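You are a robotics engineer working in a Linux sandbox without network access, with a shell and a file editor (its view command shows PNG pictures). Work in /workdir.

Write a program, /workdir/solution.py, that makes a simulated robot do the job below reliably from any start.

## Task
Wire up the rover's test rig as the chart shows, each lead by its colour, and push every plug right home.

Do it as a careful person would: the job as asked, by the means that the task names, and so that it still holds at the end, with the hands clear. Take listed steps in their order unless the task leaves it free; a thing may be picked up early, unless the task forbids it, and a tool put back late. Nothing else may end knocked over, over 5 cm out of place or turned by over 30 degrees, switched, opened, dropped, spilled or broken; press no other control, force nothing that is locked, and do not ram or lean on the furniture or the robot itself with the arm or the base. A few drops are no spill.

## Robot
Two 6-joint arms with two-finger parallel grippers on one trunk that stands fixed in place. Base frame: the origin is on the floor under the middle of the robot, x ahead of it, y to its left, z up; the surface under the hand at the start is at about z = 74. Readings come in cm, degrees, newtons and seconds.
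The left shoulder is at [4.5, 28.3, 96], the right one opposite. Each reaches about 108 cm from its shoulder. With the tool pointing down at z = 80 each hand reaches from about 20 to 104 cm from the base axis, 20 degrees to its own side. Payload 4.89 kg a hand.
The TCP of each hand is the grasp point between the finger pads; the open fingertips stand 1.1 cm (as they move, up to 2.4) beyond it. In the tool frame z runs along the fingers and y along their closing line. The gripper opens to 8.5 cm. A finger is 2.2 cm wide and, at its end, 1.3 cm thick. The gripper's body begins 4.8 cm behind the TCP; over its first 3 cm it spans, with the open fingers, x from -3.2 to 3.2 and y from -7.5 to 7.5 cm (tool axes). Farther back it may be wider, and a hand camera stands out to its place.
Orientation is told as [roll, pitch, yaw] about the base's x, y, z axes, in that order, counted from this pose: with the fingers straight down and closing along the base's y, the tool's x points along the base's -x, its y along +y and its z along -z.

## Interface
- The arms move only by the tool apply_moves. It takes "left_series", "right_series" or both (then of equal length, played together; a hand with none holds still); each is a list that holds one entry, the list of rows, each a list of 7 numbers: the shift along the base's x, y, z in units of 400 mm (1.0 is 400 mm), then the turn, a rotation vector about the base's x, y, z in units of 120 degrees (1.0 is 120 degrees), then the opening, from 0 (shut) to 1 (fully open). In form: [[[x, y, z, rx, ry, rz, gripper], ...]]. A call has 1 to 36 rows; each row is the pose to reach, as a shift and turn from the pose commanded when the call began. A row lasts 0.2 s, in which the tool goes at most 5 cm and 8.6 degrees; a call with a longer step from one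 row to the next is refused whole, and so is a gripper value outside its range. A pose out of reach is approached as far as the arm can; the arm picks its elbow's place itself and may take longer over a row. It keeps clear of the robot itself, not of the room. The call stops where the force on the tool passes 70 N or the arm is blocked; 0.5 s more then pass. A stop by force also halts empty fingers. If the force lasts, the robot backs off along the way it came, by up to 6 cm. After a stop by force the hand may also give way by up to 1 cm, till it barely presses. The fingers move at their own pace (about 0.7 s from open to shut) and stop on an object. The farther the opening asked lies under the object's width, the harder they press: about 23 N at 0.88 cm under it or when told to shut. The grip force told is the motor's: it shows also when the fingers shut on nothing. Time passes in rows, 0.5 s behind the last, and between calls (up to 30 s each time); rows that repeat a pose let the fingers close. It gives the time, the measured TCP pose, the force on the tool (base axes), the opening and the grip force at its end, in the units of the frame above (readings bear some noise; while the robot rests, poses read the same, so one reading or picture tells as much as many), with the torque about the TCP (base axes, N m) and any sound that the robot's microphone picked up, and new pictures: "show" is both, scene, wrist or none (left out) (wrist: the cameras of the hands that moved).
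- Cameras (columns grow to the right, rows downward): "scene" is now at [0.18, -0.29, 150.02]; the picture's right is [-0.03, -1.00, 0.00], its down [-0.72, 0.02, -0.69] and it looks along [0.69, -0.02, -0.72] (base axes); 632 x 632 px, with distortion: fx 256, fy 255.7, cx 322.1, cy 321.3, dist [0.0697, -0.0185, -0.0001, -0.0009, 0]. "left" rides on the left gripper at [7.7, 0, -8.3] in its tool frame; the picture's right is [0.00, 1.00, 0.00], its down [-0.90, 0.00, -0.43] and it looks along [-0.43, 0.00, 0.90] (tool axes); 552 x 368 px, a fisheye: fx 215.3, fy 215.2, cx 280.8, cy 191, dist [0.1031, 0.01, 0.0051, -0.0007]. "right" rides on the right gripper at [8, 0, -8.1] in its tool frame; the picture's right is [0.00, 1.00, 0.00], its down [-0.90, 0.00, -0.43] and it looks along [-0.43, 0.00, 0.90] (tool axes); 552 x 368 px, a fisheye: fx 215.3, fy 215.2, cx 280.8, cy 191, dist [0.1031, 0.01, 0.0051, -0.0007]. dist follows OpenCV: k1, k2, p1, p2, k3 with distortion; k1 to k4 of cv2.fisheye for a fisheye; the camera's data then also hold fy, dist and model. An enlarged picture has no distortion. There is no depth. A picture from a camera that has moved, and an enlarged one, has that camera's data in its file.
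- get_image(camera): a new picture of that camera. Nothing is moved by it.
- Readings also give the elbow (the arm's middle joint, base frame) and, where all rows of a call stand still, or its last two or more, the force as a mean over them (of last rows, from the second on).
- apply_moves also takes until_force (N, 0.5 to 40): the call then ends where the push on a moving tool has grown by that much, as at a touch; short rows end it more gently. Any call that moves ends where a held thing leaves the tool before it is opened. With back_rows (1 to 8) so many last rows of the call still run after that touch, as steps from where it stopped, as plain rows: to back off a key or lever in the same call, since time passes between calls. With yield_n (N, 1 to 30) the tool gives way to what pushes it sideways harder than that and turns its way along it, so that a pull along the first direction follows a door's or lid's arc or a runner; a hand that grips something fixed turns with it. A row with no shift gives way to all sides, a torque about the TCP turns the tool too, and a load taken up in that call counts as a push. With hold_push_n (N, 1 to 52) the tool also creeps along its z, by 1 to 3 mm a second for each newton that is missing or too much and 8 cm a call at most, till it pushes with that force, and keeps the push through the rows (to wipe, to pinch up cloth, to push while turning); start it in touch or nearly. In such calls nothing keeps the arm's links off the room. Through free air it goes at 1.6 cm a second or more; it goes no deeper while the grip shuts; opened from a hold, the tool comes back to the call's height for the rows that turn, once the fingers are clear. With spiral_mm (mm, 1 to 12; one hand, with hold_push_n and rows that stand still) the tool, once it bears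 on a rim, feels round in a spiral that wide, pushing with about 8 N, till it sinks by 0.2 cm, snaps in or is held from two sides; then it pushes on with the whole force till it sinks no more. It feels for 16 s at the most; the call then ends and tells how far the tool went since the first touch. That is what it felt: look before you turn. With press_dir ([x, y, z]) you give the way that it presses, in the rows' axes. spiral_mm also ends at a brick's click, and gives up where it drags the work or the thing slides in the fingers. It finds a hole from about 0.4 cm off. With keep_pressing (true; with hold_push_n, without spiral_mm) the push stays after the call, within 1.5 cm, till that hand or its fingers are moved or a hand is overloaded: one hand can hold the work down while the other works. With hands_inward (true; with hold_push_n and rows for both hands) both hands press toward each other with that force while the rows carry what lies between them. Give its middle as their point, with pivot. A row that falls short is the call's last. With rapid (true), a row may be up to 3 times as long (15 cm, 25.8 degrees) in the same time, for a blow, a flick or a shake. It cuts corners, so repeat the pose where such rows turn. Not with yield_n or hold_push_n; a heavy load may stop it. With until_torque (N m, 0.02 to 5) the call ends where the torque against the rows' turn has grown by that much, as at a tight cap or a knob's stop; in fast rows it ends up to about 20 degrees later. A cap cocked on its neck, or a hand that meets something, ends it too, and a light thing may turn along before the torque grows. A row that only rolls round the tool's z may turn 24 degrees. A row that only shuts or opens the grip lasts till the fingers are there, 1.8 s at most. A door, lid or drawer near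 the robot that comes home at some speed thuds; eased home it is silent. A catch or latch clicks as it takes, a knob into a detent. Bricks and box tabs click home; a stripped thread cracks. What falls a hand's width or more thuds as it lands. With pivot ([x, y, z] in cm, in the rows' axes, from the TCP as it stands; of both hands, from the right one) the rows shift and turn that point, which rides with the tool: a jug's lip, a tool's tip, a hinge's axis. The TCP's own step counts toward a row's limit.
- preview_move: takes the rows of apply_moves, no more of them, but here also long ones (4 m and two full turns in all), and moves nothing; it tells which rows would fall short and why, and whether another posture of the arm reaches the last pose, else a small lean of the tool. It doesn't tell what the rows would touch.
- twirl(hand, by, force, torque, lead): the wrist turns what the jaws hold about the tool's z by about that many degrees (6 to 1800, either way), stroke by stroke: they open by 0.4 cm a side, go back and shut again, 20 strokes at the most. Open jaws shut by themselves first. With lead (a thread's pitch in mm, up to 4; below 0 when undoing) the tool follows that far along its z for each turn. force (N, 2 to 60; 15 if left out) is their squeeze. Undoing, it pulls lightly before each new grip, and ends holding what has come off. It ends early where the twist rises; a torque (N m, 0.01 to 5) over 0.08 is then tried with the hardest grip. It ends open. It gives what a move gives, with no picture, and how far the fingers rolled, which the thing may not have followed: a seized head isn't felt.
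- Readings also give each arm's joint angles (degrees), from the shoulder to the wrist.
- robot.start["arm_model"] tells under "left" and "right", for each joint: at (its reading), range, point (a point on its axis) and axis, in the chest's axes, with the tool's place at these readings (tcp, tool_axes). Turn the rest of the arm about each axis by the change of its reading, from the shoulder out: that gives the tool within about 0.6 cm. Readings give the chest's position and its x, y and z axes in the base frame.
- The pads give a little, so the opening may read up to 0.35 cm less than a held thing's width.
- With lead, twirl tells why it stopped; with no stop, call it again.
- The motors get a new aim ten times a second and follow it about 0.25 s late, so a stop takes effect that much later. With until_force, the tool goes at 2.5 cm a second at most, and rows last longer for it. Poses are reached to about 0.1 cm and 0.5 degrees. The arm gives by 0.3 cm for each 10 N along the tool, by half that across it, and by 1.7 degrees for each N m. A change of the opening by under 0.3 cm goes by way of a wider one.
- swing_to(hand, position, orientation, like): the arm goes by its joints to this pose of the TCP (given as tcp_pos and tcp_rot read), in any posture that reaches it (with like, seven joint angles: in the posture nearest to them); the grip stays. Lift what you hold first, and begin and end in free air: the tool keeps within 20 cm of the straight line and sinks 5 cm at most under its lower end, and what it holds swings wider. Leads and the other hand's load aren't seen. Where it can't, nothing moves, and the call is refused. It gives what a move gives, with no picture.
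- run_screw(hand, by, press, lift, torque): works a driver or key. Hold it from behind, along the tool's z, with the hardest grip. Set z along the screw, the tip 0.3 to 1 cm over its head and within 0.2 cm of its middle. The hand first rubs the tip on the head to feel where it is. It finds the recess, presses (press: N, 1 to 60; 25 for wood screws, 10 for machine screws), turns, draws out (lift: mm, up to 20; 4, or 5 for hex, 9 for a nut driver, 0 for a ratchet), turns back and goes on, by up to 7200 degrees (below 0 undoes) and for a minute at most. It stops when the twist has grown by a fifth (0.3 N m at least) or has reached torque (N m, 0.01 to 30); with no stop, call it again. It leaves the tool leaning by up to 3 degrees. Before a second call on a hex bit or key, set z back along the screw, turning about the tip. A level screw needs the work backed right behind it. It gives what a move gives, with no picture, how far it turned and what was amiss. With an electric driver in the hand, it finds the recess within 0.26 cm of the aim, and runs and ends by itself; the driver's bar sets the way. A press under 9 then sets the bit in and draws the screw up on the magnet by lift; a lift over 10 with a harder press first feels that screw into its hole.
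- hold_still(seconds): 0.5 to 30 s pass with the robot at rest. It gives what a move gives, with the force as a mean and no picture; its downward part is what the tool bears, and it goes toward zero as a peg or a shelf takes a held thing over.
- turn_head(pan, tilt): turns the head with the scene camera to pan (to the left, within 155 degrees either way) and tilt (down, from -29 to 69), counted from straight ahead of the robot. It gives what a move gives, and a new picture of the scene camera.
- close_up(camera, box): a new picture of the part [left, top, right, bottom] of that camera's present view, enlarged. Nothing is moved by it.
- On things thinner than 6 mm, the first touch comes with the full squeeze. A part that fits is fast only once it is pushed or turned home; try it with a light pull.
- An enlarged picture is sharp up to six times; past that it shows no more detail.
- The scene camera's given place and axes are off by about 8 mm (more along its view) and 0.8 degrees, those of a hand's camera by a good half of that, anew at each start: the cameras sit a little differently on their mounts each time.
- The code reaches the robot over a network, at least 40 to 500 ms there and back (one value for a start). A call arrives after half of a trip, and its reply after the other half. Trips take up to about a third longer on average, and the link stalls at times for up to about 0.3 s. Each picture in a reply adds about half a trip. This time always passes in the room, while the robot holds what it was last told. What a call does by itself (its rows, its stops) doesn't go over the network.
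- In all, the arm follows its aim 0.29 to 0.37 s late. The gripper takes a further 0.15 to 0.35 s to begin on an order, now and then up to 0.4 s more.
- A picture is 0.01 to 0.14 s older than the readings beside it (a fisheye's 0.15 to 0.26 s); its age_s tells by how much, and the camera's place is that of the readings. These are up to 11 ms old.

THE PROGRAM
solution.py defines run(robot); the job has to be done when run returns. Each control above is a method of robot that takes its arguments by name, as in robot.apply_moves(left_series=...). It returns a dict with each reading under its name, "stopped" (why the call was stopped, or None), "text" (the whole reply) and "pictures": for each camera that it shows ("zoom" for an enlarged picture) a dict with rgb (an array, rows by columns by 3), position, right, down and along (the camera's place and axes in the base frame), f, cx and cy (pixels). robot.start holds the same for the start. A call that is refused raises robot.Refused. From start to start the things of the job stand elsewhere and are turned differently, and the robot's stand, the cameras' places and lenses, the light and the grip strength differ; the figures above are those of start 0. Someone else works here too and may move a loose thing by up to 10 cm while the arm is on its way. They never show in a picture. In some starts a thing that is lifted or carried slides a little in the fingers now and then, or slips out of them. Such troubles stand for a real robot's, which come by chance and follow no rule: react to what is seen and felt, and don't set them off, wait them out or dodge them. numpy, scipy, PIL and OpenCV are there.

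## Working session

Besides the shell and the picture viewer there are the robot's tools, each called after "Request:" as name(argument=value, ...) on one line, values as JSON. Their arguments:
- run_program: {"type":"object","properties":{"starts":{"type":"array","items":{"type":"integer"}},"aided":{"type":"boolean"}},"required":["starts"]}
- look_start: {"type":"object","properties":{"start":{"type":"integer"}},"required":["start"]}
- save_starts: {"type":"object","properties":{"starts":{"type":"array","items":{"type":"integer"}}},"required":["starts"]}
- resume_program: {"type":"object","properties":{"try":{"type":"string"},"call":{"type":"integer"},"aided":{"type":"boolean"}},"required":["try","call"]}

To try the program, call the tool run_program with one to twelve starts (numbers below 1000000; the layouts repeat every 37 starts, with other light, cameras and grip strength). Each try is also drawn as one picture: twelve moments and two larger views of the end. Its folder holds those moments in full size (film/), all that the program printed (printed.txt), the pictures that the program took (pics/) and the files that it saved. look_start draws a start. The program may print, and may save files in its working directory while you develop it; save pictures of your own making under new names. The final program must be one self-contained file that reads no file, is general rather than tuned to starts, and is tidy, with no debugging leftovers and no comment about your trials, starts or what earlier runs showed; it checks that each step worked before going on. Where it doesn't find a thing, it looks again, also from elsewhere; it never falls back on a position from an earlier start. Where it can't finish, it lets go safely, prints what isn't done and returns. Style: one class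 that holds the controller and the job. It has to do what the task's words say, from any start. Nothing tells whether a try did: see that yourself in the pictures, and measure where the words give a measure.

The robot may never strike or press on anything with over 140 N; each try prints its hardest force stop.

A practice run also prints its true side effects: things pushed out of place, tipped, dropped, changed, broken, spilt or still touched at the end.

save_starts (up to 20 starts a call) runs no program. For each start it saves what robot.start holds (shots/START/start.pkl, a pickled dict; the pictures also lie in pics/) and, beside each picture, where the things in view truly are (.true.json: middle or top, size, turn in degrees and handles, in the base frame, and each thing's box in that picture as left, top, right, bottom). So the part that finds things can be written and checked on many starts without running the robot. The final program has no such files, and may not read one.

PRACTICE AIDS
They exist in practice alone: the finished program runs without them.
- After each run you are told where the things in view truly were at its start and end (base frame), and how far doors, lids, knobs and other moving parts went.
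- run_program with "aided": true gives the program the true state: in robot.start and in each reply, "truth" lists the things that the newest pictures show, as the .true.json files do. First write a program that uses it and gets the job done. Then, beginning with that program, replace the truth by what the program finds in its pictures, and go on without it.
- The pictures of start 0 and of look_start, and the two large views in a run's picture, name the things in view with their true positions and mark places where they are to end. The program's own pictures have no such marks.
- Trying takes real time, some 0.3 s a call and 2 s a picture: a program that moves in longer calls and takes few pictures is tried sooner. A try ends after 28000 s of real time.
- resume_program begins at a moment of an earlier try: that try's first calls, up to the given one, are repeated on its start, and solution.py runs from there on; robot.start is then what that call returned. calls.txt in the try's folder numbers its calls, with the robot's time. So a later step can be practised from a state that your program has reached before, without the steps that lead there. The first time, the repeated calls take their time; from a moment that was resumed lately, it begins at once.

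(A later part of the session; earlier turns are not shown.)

```bash
cd /workdir; ls; ls dev; ls runs | tail -20; wc -l dev/head.py dev/see.py dev/job.py dev/dbg.py; cat dev/mk.sh; cat dev/head.py
```

```text
dev
pics
runs
shots
solution.py
start0
E0.pkl
ba.py
ba2.py
ba3.py
brief.sh
clean.py
dbg.py
dbg1.py
dbg2.py
head.py
job.py
lib.py
m0.png
m1.png
m2.png
m3.png
meas.py
mk.sh
mont.py
moves.pkl
moves.py
o.png
o2.png
o3.png
see.py
story.py
survey.py
t1.py
t2.py
t3.py
t4.py
t5.py
t_spot.py
tilts.py
tl.py
v1.py
xbase.py
006_start0
007_start0
008_start0
009_start0
010_start10
010_start11
010_start13
010_start15
010_start16
010_start3
010_start5
010_start7
011_start0
011_start10
011_start11
011_start13
011_start15
011_start3
011_start5
011_start7
  104 dev/head.py
  277 dev/see.py
  544 dev/job.py
   94 dev/dbg.py
 1019 total
#!/bin/bash
cd /workdir/dev
cat head.py see.py job.py > clean.py
if [ "$1" = clean ]; then cp clean.py ../solution.py; else cat clean.py dbg.py > ../solution.py; fi
python3 -m pyflakes clean.py 2>/dev/null; python3 -c "import ast;ast.parse(open('../solution.py').read())"; awk 'length>125{print FILENAME": "FNR}' clean.py
from functools import cache

import cv2
import numpy as np
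from scipy.ndimage import percentile_filter
from scipy.optimize import least_squares
from scipy.spatial.transform import Rotation

# Lengths are in cm, angles in degrees, forces in N. The work is planned in the rig's frame: its origin lies on the
# table under the controller's middle socket, x points into the rig's face, y to the left and z up.
TABLE_Z = 74.0
SOCKET_Z = 2.9
SOCKETS = {'GPS unit': 22.5, 'CAMERA unit': 14.5, 'GPS': 7.6, 'CAM': 3.8, 'RADIO': 0.0, 'DRIVE': -3.8, 'POWER': -7.6,
           'RADIO unit': -14.5, 'DRIVER unit': -22.5, '12 V unit': -30.5}
CHART = {'white': ('GPS unit', 'GPS'), 'blue': ('CAMERA unit', 'CAM'), 'yellow': ('RADIO', 'RADIO unit'),
         'green': ('DRIVE', 'DRIVER unit'), 'red': ('POWER', '12 V unit')}
LEAD = {socket: colour for colour, pair in CHART.items() for socket in pair}
PAINT = {'red': (0, 18, 0.49), 'yellow': (52, 16, 0.57), 'green': (136, 35, 0.4), 'blue': (223, 20, 0.44)}
MOUTH = {'white': (1.3, 0.55), 'blue': (1.3, 0.55), 'yellow': (1.3, 0.9), 'green': (1.3, 0.9), 'red': (0.68, 0.68)}
TIP = {'white': 0.9, 'blue': 0.9, 'yellow': 1.3, 'green': 1.3, 'red': 1.0}
BODY = np.array([1.5, 0.9, 0.65])  # half the size of a plug's body
REACH = 90.3  # of a wrist from its arm's first axis, with the hand low over the table
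WRIST = 24.2  # from the TCP back to the wrist
OPEN = 2.6  # the opening that goes round a plug and fits between two seated ones
SIDE = {'left': 1, 'right': -1}
AHEAD, LEFT, UP = np.eye(3)
DOWNWARD = np.diag([-1.0, 1.0, -1.0])
CORNERS = np.array([[x, y, z] for x in (-1, 1) for y in (-1, 1) for z in (-1, 1)], float)


def turn(roll=0.0, pitch=0.0, yaw=0.0):
    return Rotation.from_euler('xyz', [roll, pitch, yaw], degrees=True).as_matrix()


def ramp(value, low, high):
    return np.clip((value - low) / (high - low), 0, 1)


def points(x, y, z):
    return np.stack(np.broadcast_arrays(x, y, z), -1).astype(float)


def mouth(socket):
    return np.array([0.0, SOCKETS[socket], SOCKET_Z])


def tool_axes(yaw=0.0, lean=0.0):
    """A hand's axes with the fingers down, turned by a yaw and with their tips leaning ahead."""
    return turn(pitch=-lean, yaw=yaw) @ DOWNWARD


def facing(yaw):
    """The yaw of a hand that grasps a thing lying at this yaw, with its camera away from the rig."""
    return yaw if abs(yaw) <= 100 else yaw - np.copysign(180, yaw)


def project(view, places):
    """The pixels at which points appear in a view."""
    local = (np.asarray(places, float) - view['position']) @ view['axes'].T
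    depth = np.maximum(local[..., 2], 1e-3)
    x, y = local[..., 0] / depth, local[..., 1] / depth
    k = view.get('dist')
    if k is not None:
        r = np.hypot(x, y) + 1e-9
        if view.get('model') == 'fisheye':
            a = np.arctan(r)
            gain = a * (1 + k[0] * a**2 + k[1] * a**4 + k[2] * a**6 + k[3] * a**8) / r
        else:
            r = np.minimum(r, 2.0)
            gain = 1 + k[0] * r**2 + k[1] * r**4 + k[4] * r**6
        x, y = x * gain, y * gain
    return np.stack([x * view['f'] + view['cx'], y * view.get('fy', view['f']) + view['cy']], -1)


def sample(image, pixels):
    pixels = np.asarray(pixels, np.float32)
    return cv2.remap(image, pixels[..., 0], pixels[..., 1], cv2.INTER_LINEAR, borderMode=cv2.BORDER_REPLICATE)


def inside(view, pixels, margin=0):
    size = np.array(view['rgb'].shape[1::-1])
    return ((pixels >= margin) & (pixels <= size - 1 - margin)).all(-1)


def remount(view, error):
    """The view with its camera shifted and turned in its own axes."""
    return dict(view, position=view['position'] + error[:3] @ view['axes'],
                axes=Rotation.from_rotvec(error[3:], degrees=True).as_matrix() @ view['axes'])


def from_rig(view, rig):
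    """A base-frame view told in the frame of a rig at (x, y, z, yaw)."""
    axes = turn(yaw=rig[3])
    return dict(view, position=(view['position'] - rig[:3]) @ axes, axes=view['axes'] @ axes)


def peak(score):
    """Row and column of a map's highest value, to a fraction of a cell; None if it lies on the rim."""
    i, j = np.unravel_index(np.argmax(score), score.shape)
    if not (0 < i < score.shape[0] - 1 and 0 < j < score.shape[1] - 1):
        return None
    lines = np.array([score[i - 1:i + 2, j], score[i, j - 1:j + 2]])
    return [i, j] + 0.5 * (lines[:, 0] - lines[:, 2]) / np.minimum(lines @ [1, -2, 1], -1e-9)
```

```bash
cd /workdir; cat dev/see.py
```

```text
def hsv(rgb, grey):
    """Hue, saturation and brightness in a light in which the table, of the given colour, is neutral and 1 bright."""
    return cv2.split(cv2.cvtColor(((rgb + 2.0) / grey).astype(np.float32), cv2.COLOR_RGB2HSV))


def paint(hue, saturation, value, colour):
    """How surely each pixel shows a coloured lead."""
    middle, spread, half = PAINT[colour]
    return (ramp(abs((hue - middle + 180) % 360 - 180), spread, 0.65 * spread)
            * ramp(saturation, half - 0.16, half + 0.16) * ramp(value, 0.12, 0.25)).astype(np.float32)


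def disc(radius):
    return cv2.getStructuringElement(cv2.MORPH_ELLIPSE, (2 * int(radius + 0.5) + 1,) * 2)


def plan_view(view, low, high, cell):
    """The table between two corners as seen from above, with maps of each lead and of its cable alone."""
    low = np.asarray(low, float)
    grid = points(np.arange(low[0], high[0], cell)[:, None], np.arange(low[1], high[1], cell), BODY[2])
    pixels = project(view, np.minimum(grid, [-0.8, np.inf, np.inf]))
    rgb = sample(view['rgb'], pixels)
    seen = inside(view, pixels) & (grid[..., 0] < -0.8)
    grey = np.median(rgb[seen] if seen.any() else rgb[0], axis=0) + 2.0
    hue, saturation, value = hsv(rgb, grey)
    tint = {colour: paint(hue, saturation, value, colour) * seen for colour in PAINT}
    table = cv2.resize(np.where((saturation < 0.25) & (value > 0.5), value, 1).astype(np.float32), None,
                       fx=cell / 0.25, fy=cell / 0.25, interpolation=cv2.INTER_AREA)
    level = np.maximum(percentile_filter(table, 55, 25), cv2.morphologyEx(table, cv2.MORPH_OPEN, disc(6)))
    pale = ramp(saturation, 0.28, 0.16) * seen
    bright = value / cv2.resize(level, value.shape[::-1])
    tint['white'] = (pale * ramp(bright, 1.05, 1.25)).astype(np.float32)
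    thin = lambda image: cv2.morphologyEx(image, cv2.MORPH_TOPHAT, disc(0.4 / cell))
    cable = {colour: thin(tint[colour]) for colour in PAINT}
    cable['white'] = (pale * ramp(bright, 0.95, 1.1) * ramp(thin(bright), 0.12, 0.28)).astype(np.float32)
    return dict(tint=tint, cable=cable, seen=seen, grid=grid, low=low, cell=cell, grey=grey, eye=view['position'])


def cell_of(plan, places):
    """Row and column at which points show in a plan view."""
    rays = np.asarray(places, float) - plan['eye']
    flat = plan['eye'] + rays * (BODY[2] - plan['eye'][2]) / rays[..., 2:]
    return (flat[..., :2] - plan['low']) / plan['cell']


def read(plan, image, places):
    """What one of a plan view's maps holds at these points."""
    cells = cell_of(plan, places)[..., ::-1]
    return sample(image.astype(np.float32), cells.reshape(-1, cells.shape[-2], 2)).reshape(cells.shape[:-1])


def zone(along, across, height, step=0.1):
    """Points that fill a level rectangle."""
    return points(np.arange(along[0], along[1] + 0.01, step)[:, None], np.arange(across[0], across[1] + 0.01, step),
                  height).reshape(-1, 3)


def put(shape, place, yaw):
    """Points turned by a yaw and set over a place on the table."""
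    return shape @ turn(yaw=yaw).T + np.asarray(place) * [1, 1, 0]


def plug_masks(plan, place, yaw, origin, size):
    """Where a lying plug's body, strain relief, first piece of cable and top show in a part of a plan view."""
    angles = np.arange(12) * np.pi / 6
    ring = lambda x, r, z=0.0: points(x, r * np.cos(angles), z + r * np.sin(angles))
    body = np.vstack([CORNERS * (BODY - 0.1 * (1 - axis)) for axis in np.eye(3)])
    parts = (body, np.vstack([ring(-1.5, 0.42), ring(-2.5, 0.3)]), np.vstack([ring(-2.5, 0.19), ring(-3.6, 0.19, -0.1)]),
             body[body[:, 2] > 0])
    masks = np.zeros((4, *size), np.uint8)
    for mask, part in zip(masks, parts):
        corners = cell_of(plan, put(part + BODY * UP, place, yaw)) - origin
        cv2.fillConvexPoly(mask, cv2.convexHull(np.int32(np.round(corners[:, ::-1] * 16))), 1, shift=4)
    return masks


def match_plug(plan, tint, colour, around, reach, yaws):
    """The lying plug that best explains a colour's map near a place."""
    cell = plan['cell']
    pad, span = int(4.2 / cell), int(reach / cell)
    middle = cell_of(plan, around)
    patch = cv2.getRectSubPix(tint, (2 * (pad + span) + 1,) * 2, tuple(middle[::-1]))
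    best = dict(score=-np.inf)
    for yaw in yaws:
        masks = plug_masks(plan, around, yaw, middle - pad, (2 * pad + 1,) * 2)
        body, whole = masks[3 if colour == 'white' else 0], masks.max(0)  # white sides are as dull as the table
        tail, ring = whole - masks[0], cv2.dilate(masks[:2].max(0), disc(0.4 / cell)) * (1 - whole)
        kernel = 0.75 * body / body.sum() + 0.25 * tail / max(tail.sum(), 1) - 0.7 * ring / ring.sum()
        score = cv2.matchTemplate(patch, kernel.astype(np.float32), cv2.TM_CCORR)
        if score.max() > best['score']:
            top = np.array(np.unravel_index(np.argmax(score), score.shape))
            best = dict(score=float(score.max()), colour=colour, yaw=(yaw + 180.0) % 360 - 180,
                        place=around + points(*(top - span) * cell, 0))
    return best


def find_plugs(plan, colour):
    """The loose plugs of one colour in a plan view, the surest first."""
    tint, tried, found = plan['tint'][colour].copy(), np.ones(plan['seen'].shape, np.uint8), []
    while len(found) < 2 and np.count_nonzero(tried == 0) * plan['cell']**2 < 25:
        blobs = cv2.blur(tint, (int(1.7 / plan['cell']) | 1,) * 2) * tried
        i, j = np.unravel_index(np.argmax(blobs), blobs.shape)
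        if blobs[i, j] < 0.4:
            break
        cv2.circle(tried, (int(j), int(i)), int(1.1 / plan['cell']), 0, -1)
        plug = match_plug(plan, tint, colour, plan['grid'][i, j], 1.3, range(0, 360, 12))
        plug = match_plug(plan, tint, colour, plug['place'], 0.4, plug['yaw'] + np.arange(-9, 10, 3))
        if plug['score'] > 0.42:
            found.append(plug)
            tint *= 1 - plug_masks(plan, plug['place'], plug['yaw'], 0, tint.shape).max(0)
    return sorted(found, key=lambda plug: -plug['score'])


def plug_edges():
    """Points on a plug's outline as seen from behind and above: core point, direction, outward side and radius."""
    r = 0.13
    x, y, z = BODY - r
    edges = [[x, v, z, *LEFT, 1, 0, 1, r] for v in np.linspace(-0.7, 0.7, 12)]
    for side in (-1, 1):
        edges += [[u, side * y, z, *AHEAD, 0, side, 0, r] for u in np.linspace(-1.3, 1.3, 7)]
        edges += [[-x, side * y, w, *UP, 0, side, 0, r] for w in np.linspace(-0.45, 0.45, 4)]
        edges += [[-x, side * v, -z, *LEFT, -1, 0, -1, r] for v in np.linspace(0.5, 0.75, 5)]
        edges += [[-1.5 - u, 0, 0, *AHEAD, 0, side, 0, 0.42 - 0.12 * u] for u in np.linspace(0.45, 0.95, 5)]
        edges += [[-2.5, side * v, -np.sqrt(0.09 - v * v), *LEFT, -1, 0, -1, 0] for v in (0.23, 0.25)]
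    return np.array(edges, float)


def edge_image(view, colour, grey):
    """Each pixel's brightness and how surely it has a lead's colour."""
    rgb = cv2.GaussianBlur(view['rgb'].astype(np.float32), (0, 0), 1.0)
    hue, saturation, value = hsv(rgb, grey)
    own = ramp(saturation, 0.45, 0.25) if colour == 'white' else paint(hue, saturation, value, colour)
    return np.dstack([np.log(rgb @ [0.3, 0.55, 0.15] + 4), own]).astype(np.float32)


def outline_fit(view, image, colour, places, axes):
    """For many poses of a plug, how much of its outline lies on edges of the picture."""
    edges = plug_edges()
    core, along, outward = (edges[:, k:k + 3] @ axes.transpose(0, 2, 1) for k in (0, 3, 6))
    core = core + places[:, None]
    normal = np.cross(along, core - view['position'])
    normal *= (np.sign((normal * outward).sum(-1)) / np.linalg.norm(normal, axis=-1))[..., None]
    rim = project(view, core + normal * edges[:, 9:])
    slope = project(view, core + normal * (edges[:, 9:] + 0.1)) - rim
    deep, within, without, far = (sample(image, rim + share * slope) for share in (-1, -0.25, 0.25, 1))
    step = np.tanh(abs(within - without)[..., 0] / 0.16)
    contrast = step if colour == 'white' else (deep - far)[..., 1]
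    return (deep[..., 1] * (0.6 * step + 0.4 * contrast)).mean(1)


def fit_plug(view, colour, grey, place, axes, spread):
    """Refine a plug's pose on a picture. spread tells how far it may be off: along its own axes, then about them."""
    image = edge_image(view, colour, grey)
    random = np.random.default_rng(0)
    free = np.array(spread) > 0
    count = 60 * 2**free.sum()
    pool = np.vstack([np.zeros(6), random.normal(size=(5 * count, 6)) * random.uniform(0.15, 1.2, (5 * count, 1))])
    for scale in (0.3, 0.2, 0.12, 0.07, 0.04, 0.02, 0):
        change = pool * spread
        places = place + change[:, :3] @ axes.T
        turned = axes @ Rotation.from_rotvec(change[:, 3:], degrees=True).as_matrix()
        fit = outline_fit(view, image, colour, places, turned)
        order = np.argsort(0.03 * np.log1p(4 * (pool[:, free]**2).sum(1)) - fit)
        best = pool[order[:1 + int(0.1 * count * scale)]]
        pool = np.vstack([best, best[random.integers(len(best), size=count)] + scale * random.normal(size=(count, 6))])
    return dict(place=places[order[0]], axes=turned[order[0]], change=change[order[0]], fit=float(fit[order[0]]))


def socket_response(view, socket, reach, cell):
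    """How well a socket's outline fits at each place of the face around the expected one."""
    half = np.array(MOUTH[LEAD[socket]]) / 2
    pad, span = int(0.85 / cell), int(reach / cell)
    u, v = np.meshgrid(*[np.arange(-pad, pad + 1) * cell] * 2)
    depth = np.hypot(u, v) - half[0] if half[0] == half[1] else np.maximum(abs(u) - half[0], abs(v) - half[1])
    kernel = depth * np.exp(-0.5 * (depth / max(0.04, 1.2 * cell))**2)
    kernel /= np.where(kernel > 0, kernel[kernel > 0].sum(), -kernel[kernel < 0].sum())
    steps = np.arange(-pad - span, pad + span + 1) * cell
    pixels = project(view, mouth(socket) + points(0, steps, steps[:, None]))
    face = np.log(sample(view['rgb'], pixels).astype(np.float32) @ np.float32([0.3, 0.55, 0.15]) + 8)
    return cv2.matchTemplate(face, kernel.astype(np.float32), cv2.TM_CCORR)


def find_socket(view, socket, reach, least=0.25):
    """Where a view shows an empty socket's middle, or None."""
    cell = 0.02
    score = socket_response(view, socket, reach, cell)
    top = peak(score)
    if top is None or score.max() < least:
        return None
    up, along = (top - len(score) // 2) * cell
    return mouth(socket) + [0, along, up]


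def find_sockets(view, reach, least):
    """The pixels of the sockets in a view whose camera may be off by so much."""
    shown = [socket for socket in SOCKETS if inside(view, project(view, mouth(socket)), 25)]
    cell, best = 0.06, (0.0, view)
    for depth in np.arange(-reach, reach + 0.1, 0.4) if shown else []:
        moved = dict(view, position=view['position'] + depth * AHEAD)
        score = cv2.blur(sum(np.clip(cv2.dilate(socket_response(moved, socket, reach, cell), np.ones((3, 3))), 0, 0.6)
                             for socket in shown), (3, 3))
        if score.max() > best[0]:
            up, along = (np.array(np.unravel_index(np.argmax(score), score.shape)) - len(score) // 2) * cell
            best = (score.max(), dict(view, position=moved['position'] - [0, along, up]))
    found = {socket: find_socket(best[1], socket, 0.3, least) for socket in shown}
    return {socket: project(best[1], place) for socket, place in found.items() if place is not None}


def spot_rig(view):
    """The rig's rough pose (x, y, z, yaw) from its orange controller and azure camera unit, or None."""
    cell, best = 0.5, (1.5, None)

    def mean(image, x0, x1, y0, y1):
        blurred = cv2.blur(image.astype(np.float32), (int((y1 - y0) / cell), int((x1 - x0) / cell)))
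        return np.roll(blurred, (-round((x0 + x1) / 2 / cell), -round((y0 + y1) / 2 / cell)), (0, 1))

    for yaw in range(-24, 25, 3):
        grid = points(np.arange(50, 125, cell)[:, None], np.arange(-60, 60, cell), TABLE_Z) @ turn(yaw=yaw).T
        r, g, b = np.moveaxis(sample(view['rgb'], project(view, grid)).astype(np.float32) + 6, -1, 0)
        orange = ramp(np.log(r / b), 0.6, 1.0) * (r > 1.25 * g) * (g > 1.15 * b)
        azure = ramp(np.log(b / r), 0.1, 0.35)
        score = (mean(orange, 0, 2, -10, 10) + mean(orange, 0, 7, -10, 10) - mean(orange, -2, 0, -10, 10)
                 - mean(orange, 0, 4, -13, -10) - mean(orange, 0, 4, 10, 13) + mean(azure, 0, 5, 11.5, 17.5))
        if score.max() > best[0]:
            best = (score.max(), np.r_[grid[np.unravel_index(np.argmax(score), score.shape)], yaw])
    return best[1]


def cables_at(plan, plug):
    """For each lead, how many cm of its cable lie on a plug, close to its sides and where the fingers come down."""
    area = lambda image, shape: read(plan, image, put(shape, plug['place'], plug['yaw'])).sum() * 0.01 / 0.38
    both = lambda shape: np.vstack([shape, shape * [1, -1, 1]])
    top, tail = zone((-1.3, 1.3), (-0.7, 0.7), 1.35), zone((-2.3, -1.4), (-0.5, 0.5), 1.2)
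    close, beside = both(zone((-1.3, 1.3), (1.05, 1.55), 0.8)), both(zone((-1.3, 1.3), (1.1, 2.7), 0.4))
    body = cv2.dilate(plug_masks(plan, plug['place'], plug['yaw'], 0, plan['seen'].shape).max(0), disc(0.2 / plan['cell']))
    lengths = {}
    for colour, cable in plan['cable'].items():
        cable = cable * (1 - body) if colour == plug['colour'] else cable
        lengths[colour] = np.array([area(cable, top) + 0.3 * area(cable, tail), area(cable, close), area(cable, beside)])
    return lengths


def trace_cable(plan, plug):
    """Points half a cm apart along a loose plug's cable, each with the yaw that leads back to the plug."""
    own = plan['tint'][plug['colour']]
    hidden = np.max([tint for colour, tint in plan['tint'].items() if colour != plug['colour']], axis=0)
    image = np.maximum(cv2.blur(own, (int(0.3 / plan['cell']) | 1,) * 2), 0.4 * hidden)
    courses = [(0.0, [(put(np.array([-2.5, 0, 0.65]), plug['place'], plug['yaw']), plug['yaw'])])]
    bends = np.arange(-18, 19, 3)
    for step in range(18):
        longer = []
        for score, course in courses:
            place, yaw = course[-1]
            angles = np.radians(yaw + bends)
            ends = points(place[0] - 0.5 * np.cos(angles), place[1] - 0.5 * np.sin(angles), max(0.2, 0.6 - 0.05 * step))
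            gains = read(plan, image, ends) - (bends / 30)**2
            longer += [(score + gain, course + [(end, yaw + bend)]) for gain, end, bend in zip(gains, ends, bends)]
        courses = sorted(longer, key=lambda entry: -entry[0])[:25]
    return courses[0][1]


def cable_course(socket, other, bight):
    """The likely course of the cable from a seated plug, given the place of the other plug and of the old bight."""
    share = np.linspace(-0.25, 1, 50)
    depth = 19.5 - (other[0] + BODY[0]) / 2
    apex = 0.35 * (SOCKETS[socket] + other[1]) + 0.3 * bight
    drift = 1 - np.sqrt(1 - np.maximum(share, 0)**1.5)
    return points(-4 - share * (depth - 4), SOCKETS[socket] + (apex - SOCKETS[socket]) * drift, 0)


def chance_of_cover(plug, course):
    """How likely a cable that is to take this course gets in the way of grasping a loose plug."""
    local = abs((course - plug['place']) @ turn(yaw=plug['yaw']))
    clear = np.maximum(local[:, 0] - 1.8, local[:, 1] - 2.1)
    return float(np.max(0.5 - 0.5 * np.tanh(clear / (0.6 + 0.12 * np.maximum(-course[:, 0] - 4, 0)))))
```

```bash
cd /workdir; sed -n 1,420p dev/job.py
```

```text
class Wiring:
    """Plugs each lead of the test rig into the two sockets that the chart gives for its colour."""

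    def __init__(self, robot):
        self.robot = robot
        self.state = dict(robot.start)
        self.grip = {hand: 1.0 for hand in SIDE}
        self.heard = ''
        self.rig = np.zeros(4)
        self.mount = {camera: np.zeros(6) for camera in ('left', 'right', 'scene')}
        self.lens = {camera: self.as_view(picture) for camera, picture in robot.start['pictures'].items()}
        self.eye = {}
        for hand in SIDE:
            place, axes = self.pose(hand)
            self.eye[hand] = ((self.lens[hand]['position'] - place) @ axes, self.lens[hand]['axes'] @ axes)
        self.sightings = []
        self.grey = {}
        self.table = None
        self.loose = []
        self.seated = set()
        self.failures = {socket: 0 for socket in SOCKETS}

    # Moving

    def in_rig(self, place):
        return (np.asarray(place, float) - self.rig[:3]) @ turn(yaw=self.rig[3])

    def pose(self, hand):
        axes = turn(yaw=-self.rig[3]) @ turn(*self.state[hand + '_tcp_rot']) @ DOWNWARD
        return self.in_rig(self.state[hand + '_tcp_pos']), axes

    def gap(self, hand):
        return self.state[hand + '_finger_gap']

    def force(self, hand):
        return np.array(self.state[hand + '_contact_force']) @ turn(yaw=self.rig[3])

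    def reach_left(self, hand, place, axes):
        """By how much a hand could reach beyond this pose."""
        axis = np.add(self.robot.start['arm_model'][hand]['point'][0], self.robot.start['chest position'])
        return REACH - np.linalg.norm((place - WRIST * axes[:, 2] - self.in_rig(axis))[..., :2], axis=-1)

    def choose_hand(self, *poses):
        """The hand and the least lean that reach all these (place, yaw) pairs, or None."""
        for lean in (0, 7, 14):
            spare = {hand: min(self.reach_left(hand, place, tool_axes(yaw, lean)) for place, yaw in poses)
                     for hand in SIDE}
            if max(spare.values()) > 0:
                return max(spare, key=spare.get), lean
        return None

    def play(self, hand, rows, **options):
        """Play rows of shift, turn and opening; tell whether they ran to their end."""
        to_base = turn(yaw=self.rig[3])
        for first in range(0, len(rows), 36):
            part = np.array(rows[first:first + 36], float)
            before = np.array(rows[first - 1], float) if first else np.zeros(7)
            spin = Rotation.from_rotvec(part[:, 3:6], degrees=True) * Rotation.from_rotvec(-before[3:6], degrees=True)
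            part[:, :3] = (part[:, :3] - before[:3]) @ to_base.T / 40
            part[:, 3:6] = spin.as_rotvec(degrees=True) @ to_base.T / 120
            reply = self.robot.apply_moves(**{hand + '_series': [part.tolist()]}, **options)
            self.state.update(reply)
            self.heard += ''.join(line for line in reply['text'].split('\n') if line.startswith('heard'))
            if reply['stopped']:
                return False
        return True

    def move(self, hand, *path, axes=None, gap=None, step=3.0, rest=0, **options):
        """Go through the points of a path in straight lines, turning to the given axes on its longest leg."""
        place, now = self.pose(hand)
        if gap is not None:
            self.grip[hand] = gap / 8.5
        spin = np.zeros(3) if axes is None else Rotation.from_matrix(axes @ now.T).as_rotvec(degrees=True)
        corners = np.array([place, *(path or [place])], float) - place
        legs = np.diff(corners, axis=0)
        turning = int(np.argmax(np.linalg.norm(legs * [1, 1, 0.01], axis=1)))
        rows = []
        for k, leg in enumerate(legs):
            count = np.ceil(max(1, np.linalg.norm(leg) / step, np.linalg.norm(spin) / 7 * (k == turning)))
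            rows += [[*(corners[k] + share * leg), *(spin * np.clip(k - turning + share, 0, 1)), self.grip[hand]]
                     for share in np.arange(1, count + 1) / count]
        return self.play(hand, rows + rows[-1:] * rest, **options)

    def shift(self, hand, by, **options):
        return self.move(hand, self.pose(hand)[0] + by, **options)

    def settle(self, hand, place, axes):
        """Take out what a move has left undone; tell whether the hand is there."""
        for _ in range(3):
            now, now_axes = self.pose(hand)
            miss = np.linalg.norm(place - now)
            if miss > 1.5 or (miss < 0.04 and Rotation.from_matrix(axes @ now_axes.T).magnitude() < 0.008):
                break
            self.move(hand, place, axes=axes, step=0.5, rest=1)
        return np.linalg.norm(place - self.pose(hand)[0]) < 0.2

    def travel(self, hand, place, axes, height=10.0, **options):
        """Go to a pose, keeping at least so high over the table on the way."""
        ends = [end + (height - end[2]) * UP for end in (self.pose(hand)[0], place) if end[2] < height - 0.1]
        return self.move(hand, *ends, place, axes=axes, **options)

    def park(self, hand):
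        place = self.in_rig([52.0, 46.0 * SIDE[hand], TABLE_Z + 26])
        if np.linalg.norm(place - self.pose(hand)[0]) > 2:
            self.travel(hand, place, tool_axes(), height=14, step=4.5)

    def take_hand(self, hand):
        """Leave the space over the table to one hand."""
        for other in SIDE:
            if other != hand:
                self.park(other)

    # Looking

    @staticmethod
    def as_view(picture):
        u, _, v = np.linalg.svd(np.array([picture['right'], picture['down'], picture['along']], float))
        return dict(picture, axes=u @ v, position=np.array(picture['position'], float))

    def close_up(self, camera, places):
        """An enlarged picture that holds the given points, in the base frame and with the camera's given pose."""
        lens = from_rig(self.lens[camera], self.rig)
        if camera in SIDE:
            (place, axes), (offset, own) = self.pose(camera), self.eye[camera]
            lens.update(position=place + axes @ offset, axes=own @ axes.T)
        pixels = project(remount(lens, self.mount[camera]), places)
        size = np.array(lens['rgb'].shape[1::-1])
        low = np.clip(pixels.min(0), 0, size - 30)
        high = np.clip(pixels.max(0), low + 30, size)
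        reply = self.robot.close_up(camera=camera, box=[int(edge) for edge in (*low, *high)])
        return self.as_view(reply['pictures']['zoom'])

    def look(self, camera, places):
        return from_rig(remount(self.close_up(camera, places), self.mount[camera]), self.rig)

    def look_at_grip(self, hand):
        place, axes = self.pose(hand)
        return self.look(hand, place + np.array([[-4.2, 0, -1], [3.2, 0, 2.3], [0, 2.4, 2], [0, -2.4, 2]]) @ axes.T)

    # Finding the rig

    def find_rig(self):
        """Find the rig, then measure it together with the way each camera sits on its mount."""
        for pan in (None, 0, 25, -25):
            if pan is not None:
                self.lens['scene'] = self.as_view(self.robot.turn_head(pan=pan, tilt=45)['pictures']['scene'])
            rig = spot_rig(self.as_view(self.robot.get_image(camera='scene')['pictures']['scene']))
            if rig is not None:
                self.rig, self.sightings = rig, []
                if all(self.calibrate(hand) for hand in SIDE):
                    self.sight('scene', [mouth('GPS unit') + 4 * LEFT, mouth('12 V unit') - 4 * LEFT], 3.6, 0.08)
                    return True
        return False

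    def calibrate(self, hand):
        side, seen = SIDE[hand], 0
        offset, own = self.eye[hand]
        for along, roll, pitch, yaw, distance in ((2, 0, -30, 0, 22), (2, 0, -20, -30, 19), (2, 22, -15, 0, 19),
                                                  (8, 0, -38, 0, 18), (12, 0, -5, 0, 18), (18, -22, -20, 25, 20)):
            axes = turn(roll * side, pitch, yaw * side) @ DOWNWARD
            right, down, ahead = own @ axes.T
            target = np.array([0, along * side, SOCKET_Z])
            self.travel(hand, target - distance * ahead - axes @ offset, axes, height=8, rest=2)
            seen += self.sight(hand, target + 0.55 * distance * np.array([right, -right, down, -down]),
                               1.2 if seen else 3.2)
        self.park(hand)
        return seen >= 4

    def sight(self, camera, places, reach, least=0.25):
        """Find sockets in a new picture, and fit the rig's pose and the cameras' mounts to all that were seen."""
        picture = self.close_up(camera, places)
        found = find_sockets(from_rig(remount(picture, self.mount[camera]), self.rig), reach, least)
        if len(found) < (4 if reach > 1.5 else 2):
            return False
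        self.sightings.append((camera, picture, np.array([mouth(s) for s in found]), np.array(list(found.values()))))
        split = lambda x: dict(zip(self.mount, x[4:].reshape(-1, 6)))

        def misfit(x):
            errors = [(project(from_rig(remount(view, split(x)[name]), x[:4]), mouths) - pixels).ravel()
                      for name, view, mouths, pixels in self.sightings]
            return np.concatenate(errors + [0.5 * x[4:], [0.3 * (x[2] - TABLE_Z)]])

        rough = least_squares(misfit, np.concatenate([self.rig, *self.mount.values()])).x
        fitted = least_squares(misfit, rough, loss='cauchy', f_scale=0.7).x
        self.rig, self.mount = fitted[:4], split(fitted)
        return True

    # Finding the plugs and choosing the next one

    def survey(self):
        """Map the table from the head, with both hands out of the way."""
        self.take_hand(None)
        view = self.look('scene', points([0, 0, -26, -26], [34, -42, 34, -42], 0))
        self.table = plan_view(view, (-33, -48), (0, 40), 0.125)
        self.loose = [plug for colour in CHART for plug in find_plugs(self.table, colour)]

    def search(self, colour):
        """Look for a lead's loose plugs with the hands, from over each part of the table."""
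        found = []
        for along in (22, 6, -12, -30):
            middle = np.array([-13.0, along, 0])
            hand, lean = self.choose_hand((middle, 0)) or (None, 0)
            if hand:
                self.take_hand(hand)
                self.travel(hand, middle + [5, 0, 22], tool_axes(0, lean), gap=8.5, step=4.5, rest=2)
                view = self.look(hand, put(zone((-15, 13), (-15, 15), 0, 2), middle, 0))
                found += find_plugs(plan_view(view, middle[:2] - [20, 16], middle[:2] + [13, 16], 0.1), colour)
        self.loose = [plug for plug in self.loose if plug['colour'] != colour]
        for plug in sorted(found, key=lambda plug: -plug['score']):
            if all(np.linalg.norm(plug['place'] - other['place']) > 1.5 for other in self.loose):
                self.loose.append(plug)

    def empty(self, colour):
        return [socket for socket in CHART[colour] if socket not in self.seated]

    def pair_up(self):
        """The loose plug that is to go into each empty socket, so that no lead crosses itself."""
        pairs = {}
        for colour in CHART:
            sockets = self.empty(colour)
            plugs = [plug for plug in self.loose if plug['colour'] == colour][:len(sockets)]
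            if len(plugs) == 1:
                sockets.sort(key=lambda socket: abs(SOCKETS[socket] - plugs[0]['place'][1]))
            pairs.update(zip(sockets, sorted(plugs, key=lambda plug: -plug['place'][1])))
        return pairs

    def hindrance(self, plug, lengths, colour):
        """From 0 to 1, how much a lead's cable is in the way of grasping a plug."""
        on_top, close, beside = lengths[colour]
        aloft = plug['place'][0] > -11 and len(self.empty(colour)) < 2
        return max(ramp(on_top, 0.2, 0.7), ramp(close, 0.3, 1.2) * (1 if aloft else 0.3),
                   ramp(beside, 0.4, 1.5) * (0.45 if aloft else 0.1))

    def next_socket(self, pairs):
        """The first step of the order in which the fewest plugs get under a cable before it is their turn."""
        lengths = {socket: cables_at(self.table, plug) for socket, plug in pairs.items()}
        bight = {}
        for colour, cable in self.table['cable'].items():
            weight = cable * np.exp(-self.table['grid'][..., 0] / 4) * (cable > 0.6) + 1e-9
            bight[colour] = np.average(self.table['grid'][..., 1], weights=weight)

        def where(socket, done):
            return pairs[socket]['place'] if socket in pairs and socket not in done else mouth(socket) - BODY * AHEAD

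        @cache
        def risk(socket, colour, done):
            if not done:
                return self.hindrance(pairs[socket], lengths[socket], colour)
            ends = [CHART[colour], CHART[colour][::-1]]
            return max(chance_of_cover(pairs[socket], cable_course(one, where(other, done), bight[colour]))
                       for one, other in ends if one in done or one in self.seated)

        def cost(socket, done):
            left, right = CHART[LEAD[socket]]
            partner, side = (right, 1) if socket == left else (left, -1)
            crossing = ramp((where(partner, done)[1] - SOCKETS[socket]) * side, -3, 6)
            return (sum(risk(socket, colour, done & frozenset(CHART[colour])) for colour in CHART) + 0.7 * crossing)

        def total(socket, done):
            return cost(socket, done) + 0.97 * rest(done | {socket})

        @cache
        def rest(done):
            return min((total(socket, done) for socket in pairs if socket not in done), default=0.0)

        return min(pairs, key=lambda socket: total(socket, frozenset()) + self.doubt(socket, pairs))

    def doubt(self, socket, pairs):
        """What speaks against taking this socket's plug right now."""
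        plug = pairs[socket]
        unseen = any(other not in pairs for other in self.empty(plug['colour']))
        return 0.3 * self.failures[socket] + 0.5 * unseen + 0.8 * self.hemmed_in(plug) + ramp(plug['score'], 0.6, 0.4)

    def hemmed_in(self, plug):
        """Whether the rig or another plug leaves the fingers no room at a plug."""
        yaw = np.radians(plug['yaw'])
        if -plug['place'][0] < 1.6 * abs(np.cos(yaw)) + 4.0 * abs(np.sin(yaw)):
            return True
        others = [(other['place'], other['yaw']) for other in self.loose
                  if np.linalg.norm(other['place'] - plug['place']) > 1.2]
        others += [(mouth(socket) - BODY * AHEAD, 0) for socket in self.seated]
        for place, yaw in others:
            local = abs((put(zone((-2.0, 2.0), (-0.8, 0.8), 0, 0.4), place, yaw) - plug['place']) @ turn(yaw=plug['yaw']))
            if np.any((local[:, 0] < 1.2) & (local[:, 1] < 2.6)):
                return True
        return False

    # Handling a plug

    def hover(self, hand, lean, plug):
        """Look at a loose plug from close above. Gives the plug as it lies now and the plan view, or None."""
        self.take_hand(hand)
        for _ in range(3):
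            yaw = facing(plug['yaw'])
            self.travel(hand, plug['place'] + 8.5 * UP, tool_axes(yaw, lean), height=9, gap=OPEN, step=4.5, rest=2)
            view = self.look(hand, put(points([4, -10, 0, 0], [0, 0, 6, -6], 0), plug['place'], yaw))
            plan = plan_view(view, plug['place'][:2] - 12, plug['place'][:2] + 12, 0.06)
            self.grey[hand] = plan['grey']
            moved = lambda other: np.linalg.norm(other['place'] - plug['place'])
            found = min(find_plugs(plan, plug['colour']), key=moved, default=None)
            if found is None or moved(found) > 4:
                return None
            if moved(found) < 1.2 and abs(facing(found['yaw']) - yaw) < 20:
                if facing(found['yaw']) == found['yaw']:
                    fit = fit_plug(view, plug['colour'], plan['grey'], found['place'], turn(yaw=found['yaw']),
                                   [0.2, 0.2, 0, 0, 0, 4])
                    if fit['fit'] > 0.45:
                        found.update(place=fit['place'], yaw=found['yaw'] + fit['change'][5])
                return found, plan
            plug = found
        return None

    def pinch(self, hand, place, yaw, lean, clearance, gap=OPEN):
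        """Bring the fingers down round a point till their tips are so high over the table, and shut them."""
        axes = tool_axes(yaw, lean)
        height = clearance + 2.38 * np.cos(np.radians(lean)) + 1.1 * np.sin(np.radians(lean))
        goal = place + axes[:, 2] * (height - place[2]) / axes[2, 2]
        self.travel(hand, goal + 2.4 * UP, axes, height=min(self.pose(hand)[0][2], 9), gap=gap, step=2)
        if self.settle(hand, goal + 2.4 * UP, axes):
            self.move(hand, goal, axes=axes, step=0.4, until_force=4)
        if np.linalg.norm(self.pose(hand)[0] - goal) > 0.45:
            self.shift(hand, 6 * UP)
            return False
        self.move(hand, gap=0)
        return True

    def let_go(self, hand, gap=OPEN):
        self.move(hand, gap=gap)
        self.shift(hand, UP, step=0.5)
        self.shift(hand, 6 * UP, step=2)

    def free_spot(self, plug, yaw, socket, hand, lean, least=0.0, most=40.0):
        """A clear place on the table for a plug, within this hand's reach and that of a hand for its socket."""
        plan = self.table
        clutter = np.max([tint * (0.3 if colour == plug['colour'] else 1) for colour, tint in plan['tint'].items()], 0)
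        spots = zone((-21, -8), (-40, 32), BODY[2], 1.0)
        distance = np.linalg.norm(spots - plug['place'], axis=1)
        room = zone((-3.5, 2.5), (-3.2, 3.2), 0.4, 0.2) @ turn(yaw=yaw).T
        cost = 25 * read(plan, clutter, spots[:, None] * [1, 1, 0] + room).mean(1) + 0.05 * distance
        cost += 0.02 * abs(spots[:, 1] - SOCKETS[socket]) + 10 * ((distance < least) | (distance > most))
        cost += 10 * (self.reach_left(hand, spots, tool_axes(yaw, lean)) < 0)
        for other in self.seated & set(CHART[plug['colour']]):
            cost += 0.5 * np.maximum(np.linalg.norm(spots - mouth(other), axis=1) - 27, 0)
        order = np.argsort(cost)[:200]
        cost = [cost[k] + 3 * (self.choose_hand((spots[k], yaw), (mouth(socket) - AHEAD, 0)) is None) for k in order]
        return spots[order[np.argmin(cost)]]

    def lay_down(self, hand, place, axes, floor):
        """Carry the held plug over a place, lower it till it touches the table and let go."""
        self.travel(hand, place * [1, 1, 0] + 6.5 * UP, axes, height=6.5, step=0.5, until_force=6)
        here = self.pose(hand)[0]
        self.move(hand, here * [1, 1, 0] + floor * UP, step=0.4, until_force=3)
        self.let_go(hand)

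    def topple(self, hand, plug, socket, lean):
        """Lay a plug that was grasped on its edge down flat."""
        spot = self.free_spot(plug, 0, socket, hand, lean, most=15)
        self.travel(hand, spot + 6 * UP, tool_axes(0, lean), height=6.5, step=0.5, until_force=6)
        self.move(hand, axes=turn(roll=-46 * SIDE[hand]) @ tool_axes(0, lean))
        self.shift(hand, -6 * UP, step=0.4, until_force=3)
        self.shift(hand, 0.5 * UP)
        self.move(hand, gap=2.4)
        self.shift(hand, 4 * UP - 5 * self.pose(hand)[1][:, 2])

    def tow(self, hand, lean, plug, plan, socket):
        """Draw a plug that can't be grasped to a clear place by its own cable."""
        others = np.max([tint for colour, tint in plan['tint'].items() if colour != plug['colour']], 0)
        fingers, between = zone((-1.2, 1.2), (-2.1, 2.1), 0), zone((-1.2, 1.2), (-0.9, 0.9), 0)
        flanks = fingers[abs(fingers[:, 1]) > 0.6]
        choices = []
        for k, (place, yaw) in list(enumerate(trace_cable(plan, plug)))[3:]:
            on = lambda image, shape: read(plan, image, put(shape + place[2] * UP, place, yaw)).mean()
            cost = (10 * on(others, between) + 5 * on(others, fingers) + 5 * on(plan['tint'][plug['colour']], flanks)
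                    + 2 * (1 - on(plan['tint'][plug['colour']], zone((-1, 1), (0, 0), 0))) + 0.03 * k
                    + ramp(place[0], -6, -4) + (k < 6) * 0.3 * (self.failures[socket] % 2))
            choices.append((cost, k, place, yaw))
        _, k, place, yaw = min(choices)
        swing = -np.clip(plug['yaw'], -40, 40) * (k < 8)
        swing = np.clip(facing(yaw) + swing, -100, 100) - facing(yaw)
        spot = self.free_spot(plug, plug['yaw'] + swing, socket, hand, lean, least=3.5, most=10)
        if self.pinch(hand, place, facing(yaw), lean, 0.06, gap=1.4):
            here, axes = self.pose(hand)
            goal = spot + turn(yaw=swing) @ (here - plug['place'])
            self.move(hand, here + 0.4 * UP, goal + 0.4 * UP, axes=turn(yaw=swing) @ axes, step=0.5, until_force=5)
            self.shift(hand, -0.3 * UP, step=0.3, until_force=3)
            self.let_go(hand, gap=1.4)

    def holds(self, hand):
        return 1.55 < self.gap(hand) < 2.05

    def refit(self, hand, colour, held, view):
        """How the plug sits in the fingers now, given how it sat before: its place and axes in the tool's frame."""
        place, axes = self.pose(hand)
        expected = (place + axes @ held[0], axes @ held[1])
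        fit = fit_plug(view, colour, self.grey[hand], *expected, [0.2, 0.15, 0, 0, 0, 0])
        slid = fit_plug(view, colour, self.grey[hand], *expected, [0.45, 0.12, 0.3, 0, 9, 0])
        if slid['fit'] > fit['fit'] + 0.08 or abs(fit['change'][0]) > 0.3:
            fit = slid
        return ((fit['place'] - place) @ axes, axes.T @ fit['axes']) if fit['fit'] > 0.45 else None

    def fetch(self, socket, plug):
        """Take a loose plug to its socket, or to a better place if it can't go there at once. Tell if it is home."""
        colour, seat = plug['colour'], mouth(socket) - BODY * AHEAD
        direct = self.choose_hand((plug['place'], facing(plug['yaw'])), (seat, 0))
        hand, lean = direct or self.choose_hand((plug['place'], facing(plug['yaw']))) or (None, 0)
        seen = hand and self.hover(hand, lean, plug)
        if not seen:
            return False
        plug, plan = seen
        lengths = cables_at(plan, plug)
        covered = max(self.hindrance(plug, lengths, lead) for lead in CHART) > 0.5
        clearance = 0.48 if max(length[2] for length in lengths.values()) > 0.3 else 0.14
        middle = plug['place'] - 0.12 * turn(yaw=plug['yaw'])[:, 0]
        shun = (covered or self.hemmed_in(plug)) and self.failures[socket] % 4 < 3
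        if shun or not self.pinch(hand, middle, facing(plug['yaw']), lean, clearance):
            self.tow(hand, lean, plug, plan, socket)
            return False
        place, axes = self.pose(hand)
        if 1.05 < self.gap(hand) <= 1.55:
```

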